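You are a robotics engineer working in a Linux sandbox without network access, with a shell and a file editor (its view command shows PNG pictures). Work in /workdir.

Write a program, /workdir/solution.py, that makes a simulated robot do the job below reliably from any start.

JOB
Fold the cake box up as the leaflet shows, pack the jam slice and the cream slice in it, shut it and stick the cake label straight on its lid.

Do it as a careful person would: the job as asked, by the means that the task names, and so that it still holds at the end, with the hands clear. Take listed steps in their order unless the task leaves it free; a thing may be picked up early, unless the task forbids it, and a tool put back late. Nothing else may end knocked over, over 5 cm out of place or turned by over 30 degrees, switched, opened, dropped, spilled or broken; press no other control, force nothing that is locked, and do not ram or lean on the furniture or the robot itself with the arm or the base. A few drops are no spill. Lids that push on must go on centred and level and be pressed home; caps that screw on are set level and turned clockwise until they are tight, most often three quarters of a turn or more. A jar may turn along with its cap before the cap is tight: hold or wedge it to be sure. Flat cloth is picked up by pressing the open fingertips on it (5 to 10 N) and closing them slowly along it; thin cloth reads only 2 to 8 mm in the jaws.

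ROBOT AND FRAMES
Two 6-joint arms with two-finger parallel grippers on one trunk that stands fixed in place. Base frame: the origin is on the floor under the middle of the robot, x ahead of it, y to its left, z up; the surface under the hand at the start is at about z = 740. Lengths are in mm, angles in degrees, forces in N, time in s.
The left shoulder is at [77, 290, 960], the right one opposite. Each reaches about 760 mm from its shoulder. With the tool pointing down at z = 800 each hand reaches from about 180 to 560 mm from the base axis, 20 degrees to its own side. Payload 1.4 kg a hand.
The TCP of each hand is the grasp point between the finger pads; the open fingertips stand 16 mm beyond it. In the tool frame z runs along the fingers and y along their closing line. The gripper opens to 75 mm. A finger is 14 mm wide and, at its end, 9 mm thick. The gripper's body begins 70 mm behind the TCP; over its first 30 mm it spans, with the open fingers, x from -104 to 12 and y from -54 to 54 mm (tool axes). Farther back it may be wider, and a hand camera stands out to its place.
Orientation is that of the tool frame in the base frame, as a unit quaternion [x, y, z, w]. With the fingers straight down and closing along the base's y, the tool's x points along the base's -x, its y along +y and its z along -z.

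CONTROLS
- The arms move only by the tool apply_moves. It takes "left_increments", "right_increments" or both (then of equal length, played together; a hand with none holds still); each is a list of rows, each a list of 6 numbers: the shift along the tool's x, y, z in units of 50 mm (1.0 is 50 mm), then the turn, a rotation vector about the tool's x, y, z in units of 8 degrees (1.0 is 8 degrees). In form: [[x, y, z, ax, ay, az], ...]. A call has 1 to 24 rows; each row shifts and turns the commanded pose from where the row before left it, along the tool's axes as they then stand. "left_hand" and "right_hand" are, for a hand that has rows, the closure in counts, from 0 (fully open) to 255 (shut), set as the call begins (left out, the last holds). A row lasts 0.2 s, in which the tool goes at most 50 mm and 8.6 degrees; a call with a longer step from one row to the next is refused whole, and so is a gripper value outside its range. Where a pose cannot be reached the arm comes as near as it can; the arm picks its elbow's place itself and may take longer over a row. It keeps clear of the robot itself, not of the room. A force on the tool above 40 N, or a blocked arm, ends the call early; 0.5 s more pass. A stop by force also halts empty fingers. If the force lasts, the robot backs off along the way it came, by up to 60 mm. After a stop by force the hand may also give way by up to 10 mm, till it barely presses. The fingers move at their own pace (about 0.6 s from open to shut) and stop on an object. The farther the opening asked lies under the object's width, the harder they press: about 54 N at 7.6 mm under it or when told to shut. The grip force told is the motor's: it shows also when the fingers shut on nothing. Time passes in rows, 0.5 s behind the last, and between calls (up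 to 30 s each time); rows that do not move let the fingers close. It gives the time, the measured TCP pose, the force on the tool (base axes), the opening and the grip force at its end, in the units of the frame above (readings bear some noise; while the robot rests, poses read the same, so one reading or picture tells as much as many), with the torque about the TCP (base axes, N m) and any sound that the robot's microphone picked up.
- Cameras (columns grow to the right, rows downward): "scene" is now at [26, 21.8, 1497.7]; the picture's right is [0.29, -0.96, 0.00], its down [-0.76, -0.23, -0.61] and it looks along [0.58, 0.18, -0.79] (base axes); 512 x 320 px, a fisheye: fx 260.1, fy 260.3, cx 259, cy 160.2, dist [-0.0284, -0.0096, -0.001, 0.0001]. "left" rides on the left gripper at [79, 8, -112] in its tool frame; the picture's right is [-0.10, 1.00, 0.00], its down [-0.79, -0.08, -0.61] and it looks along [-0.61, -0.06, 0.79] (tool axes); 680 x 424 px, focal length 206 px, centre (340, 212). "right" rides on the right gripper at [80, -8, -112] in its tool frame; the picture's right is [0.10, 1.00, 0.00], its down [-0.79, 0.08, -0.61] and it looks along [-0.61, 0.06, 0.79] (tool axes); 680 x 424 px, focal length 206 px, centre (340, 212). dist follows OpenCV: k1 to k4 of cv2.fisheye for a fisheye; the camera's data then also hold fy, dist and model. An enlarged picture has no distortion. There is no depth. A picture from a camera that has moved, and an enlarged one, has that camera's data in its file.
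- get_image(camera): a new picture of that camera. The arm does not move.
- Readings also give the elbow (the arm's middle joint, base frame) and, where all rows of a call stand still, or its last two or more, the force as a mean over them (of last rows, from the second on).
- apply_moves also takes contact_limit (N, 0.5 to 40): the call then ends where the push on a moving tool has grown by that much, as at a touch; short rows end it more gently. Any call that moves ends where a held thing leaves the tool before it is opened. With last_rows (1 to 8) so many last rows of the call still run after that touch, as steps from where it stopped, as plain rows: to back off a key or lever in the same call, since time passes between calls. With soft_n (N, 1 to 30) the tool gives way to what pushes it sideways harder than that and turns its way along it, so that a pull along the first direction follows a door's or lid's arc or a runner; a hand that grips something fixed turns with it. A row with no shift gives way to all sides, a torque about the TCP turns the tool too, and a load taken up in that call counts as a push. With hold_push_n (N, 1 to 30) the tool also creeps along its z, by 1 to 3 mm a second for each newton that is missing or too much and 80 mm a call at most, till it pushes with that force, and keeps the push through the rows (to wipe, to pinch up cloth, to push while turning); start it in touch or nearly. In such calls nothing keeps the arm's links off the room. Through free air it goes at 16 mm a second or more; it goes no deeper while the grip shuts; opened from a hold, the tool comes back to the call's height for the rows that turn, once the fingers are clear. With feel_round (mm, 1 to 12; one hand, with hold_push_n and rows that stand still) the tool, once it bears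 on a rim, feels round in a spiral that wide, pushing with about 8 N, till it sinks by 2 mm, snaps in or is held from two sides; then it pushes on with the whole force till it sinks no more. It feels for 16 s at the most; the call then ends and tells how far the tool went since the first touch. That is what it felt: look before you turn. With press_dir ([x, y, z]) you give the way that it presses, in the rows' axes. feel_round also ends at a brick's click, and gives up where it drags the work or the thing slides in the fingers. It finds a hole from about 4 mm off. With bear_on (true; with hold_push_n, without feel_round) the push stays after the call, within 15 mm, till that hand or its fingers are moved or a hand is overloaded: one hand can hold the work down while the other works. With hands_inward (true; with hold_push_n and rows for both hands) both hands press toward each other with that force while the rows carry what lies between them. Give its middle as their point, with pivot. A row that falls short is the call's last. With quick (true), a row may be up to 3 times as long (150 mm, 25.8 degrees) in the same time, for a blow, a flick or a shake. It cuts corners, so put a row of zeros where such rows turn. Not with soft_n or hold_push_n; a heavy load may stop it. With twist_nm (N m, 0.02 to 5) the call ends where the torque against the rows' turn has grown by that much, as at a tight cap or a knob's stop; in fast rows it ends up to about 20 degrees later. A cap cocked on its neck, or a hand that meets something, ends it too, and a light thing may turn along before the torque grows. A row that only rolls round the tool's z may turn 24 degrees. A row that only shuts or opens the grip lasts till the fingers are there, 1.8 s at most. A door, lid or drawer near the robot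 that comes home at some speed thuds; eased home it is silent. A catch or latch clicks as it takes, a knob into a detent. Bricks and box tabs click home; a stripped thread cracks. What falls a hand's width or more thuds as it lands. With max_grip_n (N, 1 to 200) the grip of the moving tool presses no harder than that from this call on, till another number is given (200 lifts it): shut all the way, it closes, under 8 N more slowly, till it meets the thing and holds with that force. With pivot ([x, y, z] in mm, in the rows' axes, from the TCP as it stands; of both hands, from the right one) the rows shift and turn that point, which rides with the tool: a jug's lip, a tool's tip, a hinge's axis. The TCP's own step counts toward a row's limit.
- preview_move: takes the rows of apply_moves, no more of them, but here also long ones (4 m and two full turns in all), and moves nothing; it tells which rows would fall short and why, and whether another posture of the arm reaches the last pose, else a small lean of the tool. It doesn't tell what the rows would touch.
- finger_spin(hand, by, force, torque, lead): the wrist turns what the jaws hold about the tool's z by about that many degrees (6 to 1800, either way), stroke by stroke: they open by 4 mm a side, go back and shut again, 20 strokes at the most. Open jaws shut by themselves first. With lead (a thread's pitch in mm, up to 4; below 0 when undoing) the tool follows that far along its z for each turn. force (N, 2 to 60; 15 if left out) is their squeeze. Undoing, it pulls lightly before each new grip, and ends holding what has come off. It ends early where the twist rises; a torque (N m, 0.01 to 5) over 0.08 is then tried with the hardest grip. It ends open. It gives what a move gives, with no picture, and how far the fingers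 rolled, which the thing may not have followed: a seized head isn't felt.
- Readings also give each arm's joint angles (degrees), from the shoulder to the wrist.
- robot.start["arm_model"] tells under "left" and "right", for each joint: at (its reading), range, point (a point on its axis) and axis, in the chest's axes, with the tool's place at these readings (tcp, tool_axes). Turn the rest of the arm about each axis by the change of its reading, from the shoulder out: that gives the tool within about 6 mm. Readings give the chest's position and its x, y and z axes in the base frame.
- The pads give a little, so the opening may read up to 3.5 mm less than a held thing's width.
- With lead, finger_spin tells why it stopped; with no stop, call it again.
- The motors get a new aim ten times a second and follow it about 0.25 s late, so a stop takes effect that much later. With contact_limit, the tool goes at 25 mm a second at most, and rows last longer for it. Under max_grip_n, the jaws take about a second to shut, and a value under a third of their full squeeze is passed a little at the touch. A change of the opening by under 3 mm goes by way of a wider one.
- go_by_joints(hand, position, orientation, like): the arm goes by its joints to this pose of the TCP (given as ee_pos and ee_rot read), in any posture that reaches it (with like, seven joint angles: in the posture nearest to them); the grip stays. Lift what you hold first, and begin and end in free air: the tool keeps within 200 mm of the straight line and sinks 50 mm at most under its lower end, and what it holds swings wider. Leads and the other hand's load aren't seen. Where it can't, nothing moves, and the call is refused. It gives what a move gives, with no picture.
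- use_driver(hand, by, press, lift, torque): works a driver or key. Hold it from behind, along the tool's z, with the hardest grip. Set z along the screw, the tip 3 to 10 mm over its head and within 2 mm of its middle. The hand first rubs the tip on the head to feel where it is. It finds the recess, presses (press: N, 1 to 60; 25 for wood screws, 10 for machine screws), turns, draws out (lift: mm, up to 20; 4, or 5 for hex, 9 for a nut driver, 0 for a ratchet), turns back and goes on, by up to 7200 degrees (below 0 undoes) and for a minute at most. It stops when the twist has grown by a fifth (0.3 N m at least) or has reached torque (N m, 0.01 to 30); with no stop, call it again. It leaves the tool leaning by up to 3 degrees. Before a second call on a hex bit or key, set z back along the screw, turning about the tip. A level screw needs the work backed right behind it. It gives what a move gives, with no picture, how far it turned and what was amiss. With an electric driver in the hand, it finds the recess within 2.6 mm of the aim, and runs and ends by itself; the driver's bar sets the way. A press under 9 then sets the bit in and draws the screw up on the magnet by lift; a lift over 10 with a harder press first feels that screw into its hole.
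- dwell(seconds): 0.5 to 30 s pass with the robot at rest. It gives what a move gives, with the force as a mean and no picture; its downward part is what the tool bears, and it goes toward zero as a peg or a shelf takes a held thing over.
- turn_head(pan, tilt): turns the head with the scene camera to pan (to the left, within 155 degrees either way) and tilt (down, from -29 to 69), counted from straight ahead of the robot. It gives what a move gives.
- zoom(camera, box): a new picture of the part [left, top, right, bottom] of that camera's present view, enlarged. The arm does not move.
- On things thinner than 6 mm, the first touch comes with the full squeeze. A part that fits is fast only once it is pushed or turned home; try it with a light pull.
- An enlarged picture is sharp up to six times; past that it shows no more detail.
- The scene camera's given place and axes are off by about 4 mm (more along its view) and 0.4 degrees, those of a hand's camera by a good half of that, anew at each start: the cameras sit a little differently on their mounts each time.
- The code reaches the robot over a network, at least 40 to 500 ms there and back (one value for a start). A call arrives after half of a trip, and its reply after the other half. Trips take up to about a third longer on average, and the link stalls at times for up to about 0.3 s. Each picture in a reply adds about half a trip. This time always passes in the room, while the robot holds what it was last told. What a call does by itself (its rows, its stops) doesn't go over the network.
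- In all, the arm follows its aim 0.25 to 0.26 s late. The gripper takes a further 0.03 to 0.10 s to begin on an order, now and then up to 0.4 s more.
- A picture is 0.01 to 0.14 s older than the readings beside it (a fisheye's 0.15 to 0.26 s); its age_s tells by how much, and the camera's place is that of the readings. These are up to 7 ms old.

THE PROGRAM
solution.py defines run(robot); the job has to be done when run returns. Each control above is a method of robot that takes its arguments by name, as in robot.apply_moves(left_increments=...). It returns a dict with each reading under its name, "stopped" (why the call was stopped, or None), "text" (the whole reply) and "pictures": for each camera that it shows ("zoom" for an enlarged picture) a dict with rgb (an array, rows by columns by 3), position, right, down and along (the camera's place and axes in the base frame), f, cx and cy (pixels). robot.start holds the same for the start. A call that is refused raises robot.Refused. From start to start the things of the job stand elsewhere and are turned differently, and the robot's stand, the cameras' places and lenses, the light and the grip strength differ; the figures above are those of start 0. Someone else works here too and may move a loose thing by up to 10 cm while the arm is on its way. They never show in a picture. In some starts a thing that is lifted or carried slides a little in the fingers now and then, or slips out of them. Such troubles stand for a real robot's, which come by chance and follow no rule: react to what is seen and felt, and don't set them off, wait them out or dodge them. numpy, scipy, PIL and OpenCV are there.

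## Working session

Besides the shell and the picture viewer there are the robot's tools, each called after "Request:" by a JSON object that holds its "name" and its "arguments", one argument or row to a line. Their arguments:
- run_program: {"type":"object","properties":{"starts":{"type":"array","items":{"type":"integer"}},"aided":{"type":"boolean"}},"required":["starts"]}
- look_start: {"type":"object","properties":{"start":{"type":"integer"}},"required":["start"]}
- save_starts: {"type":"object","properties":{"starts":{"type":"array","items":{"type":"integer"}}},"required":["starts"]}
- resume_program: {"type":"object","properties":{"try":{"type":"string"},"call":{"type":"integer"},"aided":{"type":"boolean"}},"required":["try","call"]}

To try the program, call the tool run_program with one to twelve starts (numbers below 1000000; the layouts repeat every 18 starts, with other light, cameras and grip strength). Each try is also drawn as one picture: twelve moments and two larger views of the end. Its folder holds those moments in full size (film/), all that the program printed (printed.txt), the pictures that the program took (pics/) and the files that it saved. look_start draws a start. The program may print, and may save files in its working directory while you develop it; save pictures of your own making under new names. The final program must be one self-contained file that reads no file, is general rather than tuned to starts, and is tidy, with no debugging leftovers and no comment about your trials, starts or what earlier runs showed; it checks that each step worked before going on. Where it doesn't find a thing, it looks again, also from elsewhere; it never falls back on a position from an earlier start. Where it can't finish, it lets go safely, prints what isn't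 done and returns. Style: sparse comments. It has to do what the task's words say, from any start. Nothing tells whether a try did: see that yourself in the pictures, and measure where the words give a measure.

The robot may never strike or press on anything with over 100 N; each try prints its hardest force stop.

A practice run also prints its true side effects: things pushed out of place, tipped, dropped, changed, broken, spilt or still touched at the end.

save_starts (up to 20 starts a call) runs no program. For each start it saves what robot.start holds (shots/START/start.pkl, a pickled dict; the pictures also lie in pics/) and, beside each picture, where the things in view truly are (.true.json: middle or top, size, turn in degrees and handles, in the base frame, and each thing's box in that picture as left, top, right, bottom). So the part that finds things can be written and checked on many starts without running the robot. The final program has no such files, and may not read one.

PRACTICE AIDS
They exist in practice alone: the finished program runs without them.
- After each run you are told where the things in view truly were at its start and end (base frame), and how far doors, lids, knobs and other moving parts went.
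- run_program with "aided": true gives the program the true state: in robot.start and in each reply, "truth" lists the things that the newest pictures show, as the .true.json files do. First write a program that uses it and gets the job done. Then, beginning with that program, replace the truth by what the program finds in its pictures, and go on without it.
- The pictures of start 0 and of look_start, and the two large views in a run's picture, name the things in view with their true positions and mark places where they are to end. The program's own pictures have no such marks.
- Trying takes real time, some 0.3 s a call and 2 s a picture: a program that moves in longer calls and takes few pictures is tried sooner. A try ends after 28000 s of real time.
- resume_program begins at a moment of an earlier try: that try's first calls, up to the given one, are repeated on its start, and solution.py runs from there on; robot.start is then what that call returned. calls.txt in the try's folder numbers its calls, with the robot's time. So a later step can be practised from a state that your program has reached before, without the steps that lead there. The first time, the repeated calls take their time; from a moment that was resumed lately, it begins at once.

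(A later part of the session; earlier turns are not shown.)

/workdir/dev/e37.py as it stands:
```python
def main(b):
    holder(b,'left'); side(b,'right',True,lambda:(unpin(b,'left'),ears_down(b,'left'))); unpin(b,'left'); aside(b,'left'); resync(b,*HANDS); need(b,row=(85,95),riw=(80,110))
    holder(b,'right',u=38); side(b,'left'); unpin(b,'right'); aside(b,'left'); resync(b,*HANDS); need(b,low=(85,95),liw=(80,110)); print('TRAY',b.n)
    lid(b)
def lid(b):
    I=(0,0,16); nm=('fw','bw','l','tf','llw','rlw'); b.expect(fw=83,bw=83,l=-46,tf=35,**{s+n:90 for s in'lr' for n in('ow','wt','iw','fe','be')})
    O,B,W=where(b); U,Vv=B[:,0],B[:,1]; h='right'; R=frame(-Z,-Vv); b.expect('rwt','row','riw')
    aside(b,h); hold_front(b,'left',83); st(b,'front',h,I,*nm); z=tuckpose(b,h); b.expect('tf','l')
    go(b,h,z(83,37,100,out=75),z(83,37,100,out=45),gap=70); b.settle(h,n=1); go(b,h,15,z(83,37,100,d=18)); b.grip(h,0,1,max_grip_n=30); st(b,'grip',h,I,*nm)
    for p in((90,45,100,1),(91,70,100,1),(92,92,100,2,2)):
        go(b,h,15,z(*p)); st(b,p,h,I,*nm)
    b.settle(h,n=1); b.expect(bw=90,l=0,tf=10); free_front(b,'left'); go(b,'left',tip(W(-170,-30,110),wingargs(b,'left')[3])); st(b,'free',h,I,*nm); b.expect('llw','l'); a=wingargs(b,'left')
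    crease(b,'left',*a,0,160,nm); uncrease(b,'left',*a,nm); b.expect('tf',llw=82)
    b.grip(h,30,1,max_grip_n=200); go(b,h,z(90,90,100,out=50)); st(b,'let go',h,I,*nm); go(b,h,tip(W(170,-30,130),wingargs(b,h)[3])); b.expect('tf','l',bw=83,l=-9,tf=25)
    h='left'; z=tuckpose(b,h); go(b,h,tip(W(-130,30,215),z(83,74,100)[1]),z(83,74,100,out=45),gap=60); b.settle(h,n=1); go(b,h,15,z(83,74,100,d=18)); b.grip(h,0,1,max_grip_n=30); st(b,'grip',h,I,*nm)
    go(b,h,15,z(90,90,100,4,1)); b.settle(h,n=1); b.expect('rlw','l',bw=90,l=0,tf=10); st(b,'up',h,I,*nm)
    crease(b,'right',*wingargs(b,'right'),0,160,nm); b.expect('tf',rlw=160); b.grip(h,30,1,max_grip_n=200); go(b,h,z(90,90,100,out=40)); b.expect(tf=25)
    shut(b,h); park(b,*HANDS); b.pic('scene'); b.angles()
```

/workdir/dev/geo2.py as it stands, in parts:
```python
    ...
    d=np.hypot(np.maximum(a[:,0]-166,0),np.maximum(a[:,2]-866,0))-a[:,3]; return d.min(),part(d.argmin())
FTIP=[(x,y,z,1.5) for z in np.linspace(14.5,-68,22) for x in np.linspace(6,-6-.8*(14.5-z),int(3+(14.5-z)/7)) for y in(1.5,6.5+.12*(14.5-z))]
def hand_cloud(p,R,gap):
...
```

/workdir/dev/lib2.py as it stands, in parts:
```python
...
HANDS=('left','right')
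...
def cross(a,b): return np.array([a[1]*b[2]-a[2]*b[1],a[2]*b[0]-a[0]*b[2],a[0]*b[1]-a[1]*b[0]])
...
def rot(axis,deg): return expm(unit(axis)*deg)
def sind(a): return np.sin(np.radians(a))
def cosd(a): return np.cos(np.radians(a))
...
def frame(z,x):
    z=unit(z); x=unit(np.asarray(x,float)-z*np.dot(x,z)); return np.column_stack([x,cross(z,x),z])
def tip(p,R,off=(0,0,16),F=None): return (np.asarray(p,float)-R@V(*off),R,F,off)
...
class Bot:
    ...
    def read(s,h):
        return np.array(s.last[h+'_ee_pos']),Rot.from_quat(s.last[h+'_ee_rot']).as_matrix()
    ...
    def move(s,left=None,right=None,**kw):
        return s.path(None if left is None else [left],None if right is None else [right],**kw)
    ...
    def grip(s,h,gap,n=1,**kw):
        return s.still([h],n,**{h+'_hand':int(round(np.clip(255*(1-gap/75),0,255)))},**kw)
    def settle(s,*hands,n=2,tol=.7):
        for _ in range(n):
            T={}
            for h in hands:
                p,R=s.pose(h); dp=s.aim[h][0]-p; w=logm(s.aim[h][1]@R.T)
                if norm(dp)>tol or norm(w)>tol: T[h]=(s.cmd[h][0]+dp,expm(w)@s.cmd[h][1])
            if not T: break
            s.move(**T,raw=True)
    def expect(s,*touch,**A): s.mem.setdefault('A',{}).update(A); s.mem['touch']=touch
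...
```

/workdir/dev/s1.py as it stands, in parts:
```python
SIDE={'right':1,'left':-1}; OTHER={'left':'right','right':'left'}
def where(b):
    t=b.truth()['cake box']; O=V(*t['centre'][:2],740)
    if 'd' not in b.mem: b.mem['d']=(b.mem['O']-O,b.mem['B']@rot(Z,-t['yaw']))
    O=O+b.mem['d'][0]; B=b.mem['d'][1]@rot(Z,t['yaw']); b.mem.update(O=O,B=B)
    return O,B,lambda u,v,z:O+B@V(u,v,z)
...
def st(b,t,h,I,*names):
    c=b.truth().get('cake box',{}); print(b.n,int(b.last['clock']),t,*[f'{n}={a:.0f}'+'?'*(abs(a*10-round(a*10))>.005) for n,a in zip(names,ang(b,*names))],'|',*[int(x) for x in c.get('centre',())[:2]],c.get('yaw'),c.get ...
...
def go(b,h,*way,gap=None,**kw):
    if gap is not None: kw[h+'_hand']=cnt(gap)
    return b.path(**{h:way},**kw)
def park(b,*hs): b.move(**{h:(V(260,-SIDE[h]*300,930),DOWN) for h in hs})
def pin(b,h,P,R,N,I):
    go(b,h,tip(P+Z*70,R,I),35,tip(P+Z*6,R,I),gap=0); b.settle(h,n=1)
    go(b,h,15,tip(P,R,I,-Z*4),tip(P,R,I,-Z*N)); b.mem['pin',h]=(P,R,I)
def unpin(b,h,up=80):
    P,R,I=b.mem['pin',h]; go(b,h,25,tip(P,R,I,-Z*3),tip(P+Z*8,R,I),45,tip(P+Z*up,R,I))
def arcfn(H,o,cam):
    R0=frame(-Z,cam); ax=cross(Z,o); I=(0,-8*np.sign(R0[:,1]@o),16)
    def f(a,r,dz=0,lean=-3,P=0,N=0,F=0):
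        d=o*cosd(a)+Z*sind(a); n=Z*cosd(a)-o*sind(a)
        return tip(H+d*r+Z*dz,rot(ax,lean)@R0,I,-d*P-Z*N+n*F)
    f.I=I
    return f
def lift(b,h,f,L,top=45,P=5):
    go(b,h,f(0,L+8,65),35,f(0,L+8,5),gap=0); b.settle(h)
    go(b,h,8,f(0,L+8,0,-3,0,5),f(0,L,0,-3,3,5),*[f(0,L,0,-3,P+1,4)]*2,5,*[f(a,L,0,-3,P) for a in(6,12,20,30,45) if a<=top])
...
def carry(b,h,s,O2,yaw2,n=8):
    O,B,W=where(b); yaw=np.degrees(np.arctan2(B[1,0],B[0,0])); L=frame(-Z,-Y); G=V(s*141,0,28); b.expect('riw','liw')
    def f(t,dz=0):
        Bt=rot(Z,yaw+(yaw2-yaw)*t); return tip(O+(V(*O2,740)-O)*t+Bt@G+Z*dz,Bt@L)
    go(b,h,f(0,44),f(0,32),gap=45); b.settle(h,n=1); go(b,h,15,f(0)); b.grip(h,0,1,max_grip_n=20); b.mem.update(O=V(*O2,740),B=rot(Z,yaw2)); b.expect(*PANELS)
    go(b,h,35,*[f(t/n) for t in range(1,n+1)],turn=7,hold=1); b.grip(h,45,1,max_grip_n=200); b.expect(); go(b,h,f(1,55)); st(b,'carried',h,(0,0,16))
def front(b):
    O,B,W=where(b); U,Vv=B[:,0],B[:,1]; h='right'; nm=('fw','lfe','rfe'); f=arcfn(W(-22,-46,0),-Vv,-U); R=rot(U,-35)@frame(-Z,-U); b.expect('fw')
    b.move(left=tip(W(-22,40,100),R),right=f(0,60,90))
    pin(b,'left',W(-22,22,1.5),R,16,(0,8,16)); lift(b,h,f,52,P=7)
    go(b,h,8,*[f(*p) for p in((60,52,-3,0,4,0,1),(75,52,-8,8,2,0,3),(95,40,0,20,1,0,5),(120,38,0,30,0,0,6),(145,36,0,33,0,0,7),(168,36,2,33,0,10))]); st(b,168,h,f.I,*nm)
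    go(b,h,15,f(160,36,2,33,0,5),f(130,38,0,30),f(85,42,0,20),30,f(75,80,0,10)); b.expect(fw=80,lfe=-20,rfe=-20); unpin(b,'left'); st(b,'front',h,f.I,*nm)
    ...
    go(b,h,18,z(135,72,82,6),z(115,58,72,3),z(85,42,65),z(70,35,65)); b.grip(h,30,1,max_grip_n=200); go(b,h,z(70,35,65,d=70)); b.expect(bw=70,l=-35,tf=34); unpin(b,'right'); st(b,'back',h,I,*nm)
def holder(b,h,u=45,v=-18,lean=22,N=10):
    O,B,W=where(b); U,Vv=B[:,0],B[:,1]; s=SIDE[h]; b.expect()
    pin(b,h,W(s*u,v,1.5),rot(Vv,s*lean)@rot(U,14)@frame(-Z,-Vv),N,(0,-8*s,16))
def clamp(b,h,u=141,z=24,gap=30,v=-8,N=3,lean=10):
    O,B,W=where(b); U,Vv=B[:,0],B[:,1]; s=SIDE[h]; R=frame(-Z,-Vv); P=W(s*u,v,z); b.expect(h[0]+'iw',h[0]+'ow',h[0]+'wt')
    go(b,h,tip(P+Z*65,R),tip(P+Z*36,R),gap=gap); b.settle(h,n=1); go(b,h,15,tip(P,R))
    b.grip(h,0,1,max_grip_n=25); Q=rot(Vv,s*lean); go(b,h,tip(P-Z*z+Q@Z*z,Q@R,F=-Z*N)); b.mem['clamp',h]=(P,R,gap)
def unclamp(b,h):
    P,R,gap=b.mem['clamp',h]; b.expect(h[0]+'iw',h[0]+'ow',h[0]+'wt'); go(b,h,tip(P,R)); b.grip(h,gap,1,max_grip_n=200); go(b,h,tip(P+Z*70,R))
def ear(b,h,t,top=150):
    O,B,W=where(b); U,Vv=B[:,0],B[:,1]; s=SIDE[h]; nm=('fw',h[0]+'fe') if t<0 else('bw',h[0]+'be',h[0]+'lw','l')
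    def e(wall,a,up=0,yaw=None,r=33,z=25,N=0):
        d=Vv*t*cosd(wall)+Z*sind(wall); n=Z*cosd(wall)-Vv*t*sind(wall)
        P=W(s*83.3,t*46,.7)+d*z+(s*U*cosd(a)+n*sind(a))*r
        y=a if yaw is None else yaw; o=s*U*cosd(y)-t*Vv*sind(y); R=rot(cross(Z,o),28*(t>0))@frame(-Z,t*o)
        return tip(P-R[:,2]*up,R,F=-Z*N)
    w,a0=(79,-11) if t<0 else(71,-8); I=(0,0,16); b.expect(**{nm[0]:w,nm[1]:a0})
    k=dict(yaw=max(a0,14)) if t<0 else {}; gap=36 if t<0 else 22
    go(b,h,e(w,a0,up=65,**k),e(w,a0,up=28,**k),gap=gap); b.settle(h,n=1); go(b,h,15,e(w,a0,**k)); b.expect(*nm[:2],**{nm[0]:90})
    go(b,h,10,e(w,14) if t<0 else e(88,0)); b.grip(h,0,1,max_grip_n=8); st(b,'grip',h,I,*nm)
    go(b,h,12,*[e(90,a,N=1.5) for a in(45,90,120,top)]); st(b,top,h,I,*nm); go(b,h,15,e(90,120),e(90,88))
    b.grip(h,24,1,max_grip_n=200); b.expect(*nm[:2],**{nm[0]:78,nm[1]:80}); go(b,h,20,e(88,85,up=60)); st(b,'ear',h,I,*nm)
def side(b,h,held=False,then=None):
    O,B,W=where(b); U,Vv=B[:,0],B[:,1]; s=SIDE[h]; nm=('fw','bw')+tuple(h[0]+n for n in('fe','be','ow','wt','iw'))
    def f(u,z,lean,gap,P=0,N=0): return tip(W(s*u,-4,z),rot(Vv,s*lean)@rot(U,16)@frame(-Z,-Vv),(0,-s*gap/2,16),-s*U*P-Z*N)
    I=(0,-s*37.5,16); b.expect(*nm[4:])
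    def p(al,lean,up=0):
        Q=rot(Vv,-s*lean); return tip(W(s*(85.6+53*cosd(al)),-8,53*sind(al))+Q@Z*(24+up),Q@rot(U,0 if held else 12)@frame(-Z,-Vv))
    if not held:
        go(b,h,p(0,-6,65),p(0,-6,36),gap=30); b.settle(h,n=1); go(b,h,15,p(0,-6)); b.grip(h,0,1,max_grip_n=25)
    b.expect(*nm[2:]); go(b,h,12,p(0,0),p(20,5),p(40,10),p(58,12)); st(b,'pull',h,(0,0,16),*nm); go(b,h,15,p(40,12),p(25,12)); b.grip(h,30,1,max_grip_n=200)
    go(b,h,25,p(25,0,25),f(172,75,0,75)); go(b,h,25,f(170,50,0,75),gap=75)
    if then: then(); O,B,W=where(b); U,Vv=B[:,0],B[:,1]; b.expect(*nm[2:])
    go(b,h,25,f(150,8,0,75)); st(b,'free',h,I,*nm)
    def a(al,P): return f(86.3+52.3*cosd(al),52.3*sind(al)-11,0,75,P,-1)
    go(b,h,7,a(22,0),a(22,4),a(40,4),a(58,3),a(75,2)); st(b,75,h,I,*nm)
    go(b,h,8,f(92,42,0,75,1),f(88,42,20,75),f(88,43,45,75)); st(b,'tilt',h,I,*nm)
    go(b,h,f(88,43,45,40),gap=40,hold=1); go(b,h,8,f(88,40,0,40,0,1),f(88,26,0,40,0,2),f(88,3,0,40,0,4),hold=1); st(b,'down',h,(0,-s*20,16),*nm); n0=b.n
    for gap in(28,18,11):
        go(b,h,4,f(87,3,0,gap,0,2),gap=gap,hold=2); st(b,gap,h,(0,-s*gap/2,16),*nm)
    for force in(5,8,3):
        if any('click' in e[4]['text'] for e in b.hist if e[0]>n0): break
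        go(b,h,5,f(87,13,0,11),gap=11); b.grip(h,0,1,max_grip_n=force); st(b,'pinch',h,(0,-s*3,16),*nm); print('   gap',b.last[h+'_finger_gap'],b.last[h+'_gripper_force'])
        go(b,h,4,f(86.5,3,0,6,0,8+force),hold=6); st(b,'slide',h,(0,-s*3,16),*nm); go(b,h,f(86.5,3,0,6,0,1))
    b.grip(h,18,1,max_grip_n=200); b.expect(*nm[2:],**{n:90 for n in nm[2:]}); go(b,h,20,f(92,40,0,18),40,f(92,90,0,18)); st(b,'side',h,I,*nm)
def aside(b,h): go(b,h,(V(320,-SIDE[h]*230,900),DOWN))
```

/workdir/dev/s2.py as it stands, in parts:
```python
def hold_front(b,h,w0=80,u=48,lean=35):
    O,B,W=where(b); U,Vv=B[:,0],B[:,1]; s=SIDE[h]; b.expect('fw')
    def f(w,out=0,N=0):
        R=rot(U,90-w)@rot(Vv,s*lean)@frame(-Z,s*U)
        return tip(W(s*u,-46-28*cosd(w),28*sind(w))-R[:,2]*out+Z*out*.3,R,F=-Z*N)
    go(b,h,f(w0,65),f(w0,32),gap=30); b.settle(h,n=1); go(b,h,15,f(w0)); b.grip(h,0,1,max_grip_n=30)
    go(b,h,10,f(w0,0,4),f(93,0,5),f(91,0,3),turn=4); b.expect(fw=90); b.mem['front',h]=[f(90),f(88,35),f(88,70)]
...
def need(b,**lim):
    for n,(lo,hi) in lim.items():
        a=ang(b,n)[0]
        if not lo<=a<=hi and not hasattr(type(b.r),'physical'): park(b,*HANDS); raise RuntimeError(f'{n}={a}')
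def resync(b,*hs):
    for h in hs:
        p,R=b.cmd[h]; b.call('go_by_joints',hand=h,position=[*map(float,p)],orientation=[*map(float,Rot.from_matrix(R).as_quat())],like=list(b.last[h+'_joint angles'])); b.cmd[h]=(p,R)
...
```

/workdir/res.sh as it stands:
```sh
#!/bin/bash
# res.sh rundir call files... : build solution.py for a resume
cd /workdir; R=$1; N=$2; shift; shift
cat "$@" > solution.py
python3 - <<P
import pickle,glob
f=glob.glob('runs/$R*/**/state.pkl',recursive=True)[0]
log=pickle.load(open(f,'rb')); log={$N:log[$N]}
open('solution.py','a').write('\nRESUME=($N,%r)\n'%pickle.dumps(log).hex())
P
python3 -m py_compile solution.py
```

```bash
cd /workdir
sed -i 's/for y in(1.5,6.5+.12\*(14.5-z))/for y in(1.5,6.5+.3*(14.5-z))/' dev/geo2.py
python3 - <<'E'
s=open('dev/s1.py').read()
a=s.index("def front(b):"); z=s.index("def holder(")
new='''def front(b,redo=False):
    O,B,W=where(b); U,Vv=B[:,0],B[:,1]; h='right'; nm=('fw','lfe','rfe'); f=arcfn(W(-22,-46,0),-Vv,-U); R=rot(U,-35)@frame(-Z,-U); b.expect('fw')
    b.move(left=tip(W(-22,40,100),R),right=f(60,90,0,10) if redo else f(0,60,90))
    pin(b,'left',W(-22,26,1.5),R,16,(0,8,16))
    if redo: go(b,h,f(60,42,0,20))
    else: lift(b,h,f,52,P=7); go(b,h,8,f(60,52,-3,0,4,0,1),f(75,52,-8,8,2,0,3))
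    go(b,h,8,*[f(*p) for p in((95,40,0,20,1,0,5),(120,40,0,30,0,0,6),(145,40,0,33,0,0,7),(170,40,2,33,0,8),(170,40,2,33,0,14))],hold=2); st(b,168,h,f.I,*nm)
    go(b,h,15,f(160,40,2,33,0,5),f(130,40,0,30),f(85,42,0,20),30,f(75,80,0,10)); b.expect(fw=95,lfe=-41,rfe=-41); unpin(b,'left'); st(b,'front',h,f.I,*nm)
def back(b):
    O,B,W=where(b); U,Vv=B[:,0],B[:,1]; nm=('fw','bw','l','tf','rbe'); h='left'; I=(0,0,16)
    g=arcfn(W(-22,187.6,0),Vv,-U); R=lambda lean:rot(U,lean)@frame(-Z,-U); b.expect('tf')
    b.move(left=g(0,55,65),right=tip(W(-22,-10,85),R(20)))
    pin(b,'right',W(-22,138,1.5),R(35),16,(0,-8,16)); lift(b,h,g,46.4,P=7)
    go(b,h,8,*[g(*p) for p in((60,46,-2,0,4,0,1),(75,46,-6,8,2,0,3),(95,37,0,20,1,0,5),(110,35,0,30,0,0,6))]); st(b,110,h,g.I,*nm)
    go(b,h,12,g(80,38,0,25),g(45,44,0,25),25,g(40,80,5,25)); unpin(b,'right'); b.expect(tf=58)
    pin(b,'right',W(-22,6,1.5),R(23),16,(0,-8,16)); b.expect('tf','l')
    def z(be,th,ps,P=0,Ft=0,d=22):
        e=lambda a:Vv*cosd(a)+Z*sind(a)
        return tip(W(-22,46,.7)+52*e(be)+89.6*e(th)+d*e(ps),R(ps-90),F=-P*e(th)+Ft*e(th+90))
    go(b,h,z(0,0,58,d=62),gap=24); b.settle(h,n=1); go(b,h,15,z(0,0,58)); b.grip(h,0,1,max_grip_n=35); st(b,'grip',h,I,*nm)
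    for way in(((15,22,55,-2,1),(35,47,65,-2,1),(55,68,72,-2,1),(68,80,75,-1,1)),((55,55,70,-1,0),(35,20,55,0,-1),(30,0,45,3,-1),(45,-5,45,6)),((65,8,45,7),(90,32,55,8)),((105,52,66,9),(115,66,74,11))):
        go(b,h,18,*[z(*p) for p in way],turn=7); st(b,way[-1],h,I,*nm)
    unpin(b,'right',40); go(b,'right',tip(W(-22,-70,110),R(23)))
    for way in(((135,74,80,12),(155,78,82,13)),((170,80,82,18),)):
        go(b,h,14,*[z(*p) for p in way],turn=7,hold=2); st(b,way[-1],h,I,*nm)
    go(b,h,18,z(155,78,82,8),z(135,76,82,4),z(112,70,80,1),z(92,52,72),z(88,42,68)); b.grip(h,30,1,max_grip_n=200); go(b,h,z(88,42,68,d=70)); b.expect(bw=90,l=-45,tf=30,lbe=-41,rbe=-41); st(b,'back',h,I,*nm)
'''
s=s[:a]+new+s[z:]
a=s.index("def ear("); z=s.index("def side(")
new='''def ear(b,h,t,top=155,a0=-38):
    O,B,W=where(b); U,Vv=B[:,0],B[:,1]; s=SIDE[h]; nm=('fw',h[0]+'fe') if t<0 else('bw',h[0]+'be',h[0]+'lw','l'); I=(0,0,16)
    def e(a,up=0,yaw=None,r=33,z=25,N=0,lean=28):
        P=W(s*83.3,t*46,z+.7)+(s*U*cosd(a)-t*Vv*sind(a))*r
        y=a if yaw is None else yaw; o=s*U*cosd(y)-t*Vv*sind(y); R=rot(cross(Z,o),lean*(t>0))@frame(-Z,t*o)
        return tip(P-R[:,2]*up,R,F=-Z*N)
    k,gap=(dict(yaw=14,r=29),52) if t<0 else(dict(yaw=a0/2,lean=48),34); b.expect(**{nm[0]:92,nm[1]:a0})
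    go(b,h,e(a0,up=65,**k),e(a0,up=32,**k),gap=gap); b.settle(h,n=1); go(b,h,15,e(a0,**k)); b.expect(*nm[:2]); st(b,'at',h,I,*nm)
    if t<0: go(b,h,10,e(a0/2,yaw=14,r=31),e(14),gap=26)
    else: go(b,h,10,e(a0/3,yaw=0,lean=40),e(12),gap=22)
    b.grip(h,0,1,max_grip_n=8); st(b,'grip',h,I,*nm)
    go(b,h,12,*[e(a,N=1.5) for a in(45,90,120,top)]); st(b,top,h,I,*nm); go(b,h,15,e(120),e(88))
    b.grip(h,24,1,max_grip_n=200); b.expect(*nm[:2],**{nm[0]:90,nm[1]:82}); go(b,h,20,e(86,up=60)); st(b,'ear',h,I,*nm)
'''
s=s[:a]+new+s[z:]
open('dev/s1.py','w').write(s)
e=open('dev/e37.py').read()
open('dev/lid.py','w').write(e[e.index('def lid'):].replace('fw=83,bw=83,l=-46','fw=90,bw=90,l=-46').replace("hold_front(b,'left',83)","hold_front(b,'left',90)").replace('z(83,37,100','z(89,43,100').replace('bw=83,l=-9','bw=89,l=-9').replace('z(83,74,100','z(89,80,100'))
open('dev/e39.py','w').write('''def main(b):
    front(b,True); back(b); need(b,bw=(83,100)); park(b,'left'); resync(b,'left'); carry(b,'right',1,(370,0),-90); resync(b,'right')
    clamp(b,'left'); ear(b,'right',-1); ear(b,'right',1); unclamp(b,'left'); resync(b,*HANDS); need(b,rfe=(65,95),rbe=(65,95))
    clamp(b,'right'); ear(b,'left',-1); ear(b,'left',1); resync(b,'left'); need(b,lfe=(65,95),lbe=(65,95))
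    holder(b,'left'); side(b,'right',True); unpin(b,'left'); aside(b,'left'); resync(b,*HANDS); need(b,row=(85,95),riw=(80,100))
    holder(b,'right',u=38); side(b,'left'); unpin(b,'right'); aside(b,'left'); resync(b,*HANDS); need(b,low=(85,95),liw=(80,100)); print('TRAY',b.n)
    lid(b)
''')
E
./res.sh 056 84 dev/lib2.py dev/card.py dev/s1.py dev/s2.py dev/lid.py dev/e39.py; python3 dev/fake.py 056 84
```

```text
130 ['run:139', 'main:370', 'ear:264', 'go:185'] {'r>riw': (2, 'up29', 1)}
132 ['run:139', 'main:370', 'ear:267', 'go:185'] {'r>riw': (-1, 'up29', 0)}
137 ['run:139', 'main:370', 'ear:263', 'go:185'] {'r>rlw': (-2, 'up48', 0), 'r>riw': (0, 'up36', 0)}
138 ['run:139', 'main:370', 'ear:265', 'go:185'] {'r>rlw': (-2, 'up36', 0), 'r>riw': (-2, 'up36', 0)}
140 ['run:139', 'main:370', 'ear:267', 'go:185'] {'r>l': (-1, 'up21', 3)}
141 ['run:139', 'main:370', 'ear:267', 'go:185'] {'r>l': (-1, 'up21', 0)}
155 ['run:139', 'main:371', 'ear:264', 'go:185'] {'l>liw': (2, 'up29', 1)}
157 ['run:139', 'main:371', 'ear:267', 'go:185'] {'l>liw': (-1, 'up29', 0)}
162 ['run:139', 'main:371', 'ear:263', 'go:185'] {'l>llw': (-2, 'up48', 0), 'l>liw': (0, 'up36', 0)}
163 ['run:139', 'main:371', 'ear:265', 'go:185'] {'l>llw': (-2, 'up36', 0), 'l>liw': (-2, 'up36', 0)}
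165 ['run:139', 'main:371', 'ear:267', 'go:185'] {'l>l': (-1, 'up21', 3)}
166 ['run:139', 'main:371', 'ear:267', 'go:185'] {'l>l': (-1, 'up21', 0)}
171 ['run:139', 'main:372', 'holder:249', 'pin:189', 'go:185'] {'l>lfe': (-2, 'up64', 0)}
199 ['run:139', 'main:372', 'unpin:191', 'go:185'] {'l>lfe': (-2, 'up64', 0)}
204 ['run:139', 'main:373', 'holder:249', 'pin:189', 'go:185'] {'r>rwt': (0, 'up68', 0), 'r>riw': (0, 'up68', 0)}
235 ['run:139', 'main:373', 'unpin:191', 'go:185'] {'r>rwt': (0, 'up68', 0), 'r>riw': (0, 'up68', 0)}
dry run done
```

```bash
cd /workdir; python3 - <<'E'
s=open('dev/s1.py').read()
s=s.replace("else(dict(yaw=a0/2,lean=48),34)","else(dict(lean=52,r=35,z=22),26)").replace("e(a0/3,yaw=0,lean=40),e(12),gap=22)","e(a0/2,lean=42,r=34),e(0,lean=30),e(12),gap=20)").replace("top=155,a0=-38","top=152,a0=-38").replace("def holder(b,h,u=45,v=-18,lean=22,N=10)","def holder(b,h,u=32,v=-14,lean=21,N=11)").replace("z(92,52,72),z(88,42,68)); b.grip(h,30,1,max_grip_n=200); go(b,h,z(88,42,68,d=70)); b.expect(bw=90,l=-45","z(92,55,72),z(90,50,72)); b.grip(h,30,1,max_grip_n=200); go(b,h,z(90,50,72,d=70)); b.expect(bw=90,l=-42")
open('dev/s1.py','w').write(s)
E
sed -i "s/holder(b,'right',u=38)/holder(b,'right')/" dev/e39.py
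./res.sh 056 84 dev/lib2.py dev/card.py dev/s1.py dev/s2.py dev/lid.py dev/e39.py; python3 dev/fake.py 056 84
```

```text
130 ['run:139', 'main:370', 'ear:264', 'go:185'] {'r>riw': (2, 'up29', 1)}
132 ['run:139', 'main:370', 'ear:267', 'go:185'] {'r>riw': (-1, 'up29', 0)}
136 ['run:139', 'main:370', 'ear:263', 'go:185'] {'r>rlw': (-2, 'up13', 0), 'P right reach': (39, 1)}
137 ['run:139', 'main:370', 'ear:263', 'go:185'] {'right reach': (-103.0, 16, [5, 77, 27, 88, 44, -118])}
137 ['run:139', 'main:370', 'ear:263', 'go:185'] {'P right reach': (36, 0), 'r>rlw': (0, 'up64', 0)}
138 ['run:139', 'main:370', 'ear:263', 'go:185'] {'right reach': (-24.4, 1, [10, 67, 56, 87, 44, -118])}
138 ['run:139', 'main:370', 'ear:265', 'go:185'] {'r>rlw': (-2, 'up40', 0), 'r>riw': (-2, 'up25', 0)}
140 ['run:139', 'main:370', 'ear:267', 'go:185'] {'r>rlw': (1, 'up32', 0), 'r>l': (-2, 'up21', 3)}
141 ['run:139', 'main:370', 'ear:267', 'go:185'] {'r>l': (0, 'up21', 0)}
155 ['run:139', 'main:371', 'ear:264', 'go:185'] {'l>liw': (2, 'up29', 1)}
157 ['run:139', 'main:371', 'ear:267', 'go:185'] {'l>liw': (-1, 'up29', 0)}
161 ['run:139', 'main:371', 'ear:263', 'go:185'] {'l>llw': (-2, 'up13', 0), 'P left reach': (39, 1)}
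162 ['run:139', 'main:371', 'ear:263', 'go:185'] {'left reach': (-88.3, 16, [6, 76, 28, 88, 45, -118])}
162 ['run:139', 'main:371', 'ear:263', 'go:185'] {'P left reach': (36, 0), 'l>llw': (0, 'up64', 0)}
163 ['run:139', 'main:371', 'ear:263', 'go:185'] {'left reach': (-44.8, 0, [11, 67, 54, 88, 45, -118])}
163 ['run:139', 'main:371', 'ear:265', 'go:185'] {'l>llw': (-2, 'up40', 0), 'l>liw': (-2, 'up25', 0)}
164 ['run:139', 'main:371', 'ear:265', 'go:185'] {'left reach': (-0.9, 0, [13, 58, 73, 69, 44, -118])}
165 ['run:139', 'main:371', 'ear:267', 'go:185'] {'l>llw': (1, 'up32', 0), 'l>l': (-2, 'up21', 3)}
166 ['run:139', 'main:371', 'ear:267', 'go:185'] {'l>l': (0, 'up21', 0)}
179 ['run:139', 'main:372', 'side:283', 'go:185'] {'P arms': (2, 0, 'arm1', 'arm1')}
215 ['run:139', 'main:373', 'side:283', 'go:185'] {'P arms': (2, 0, 'arm1', 'arm1')}
dry run done
```

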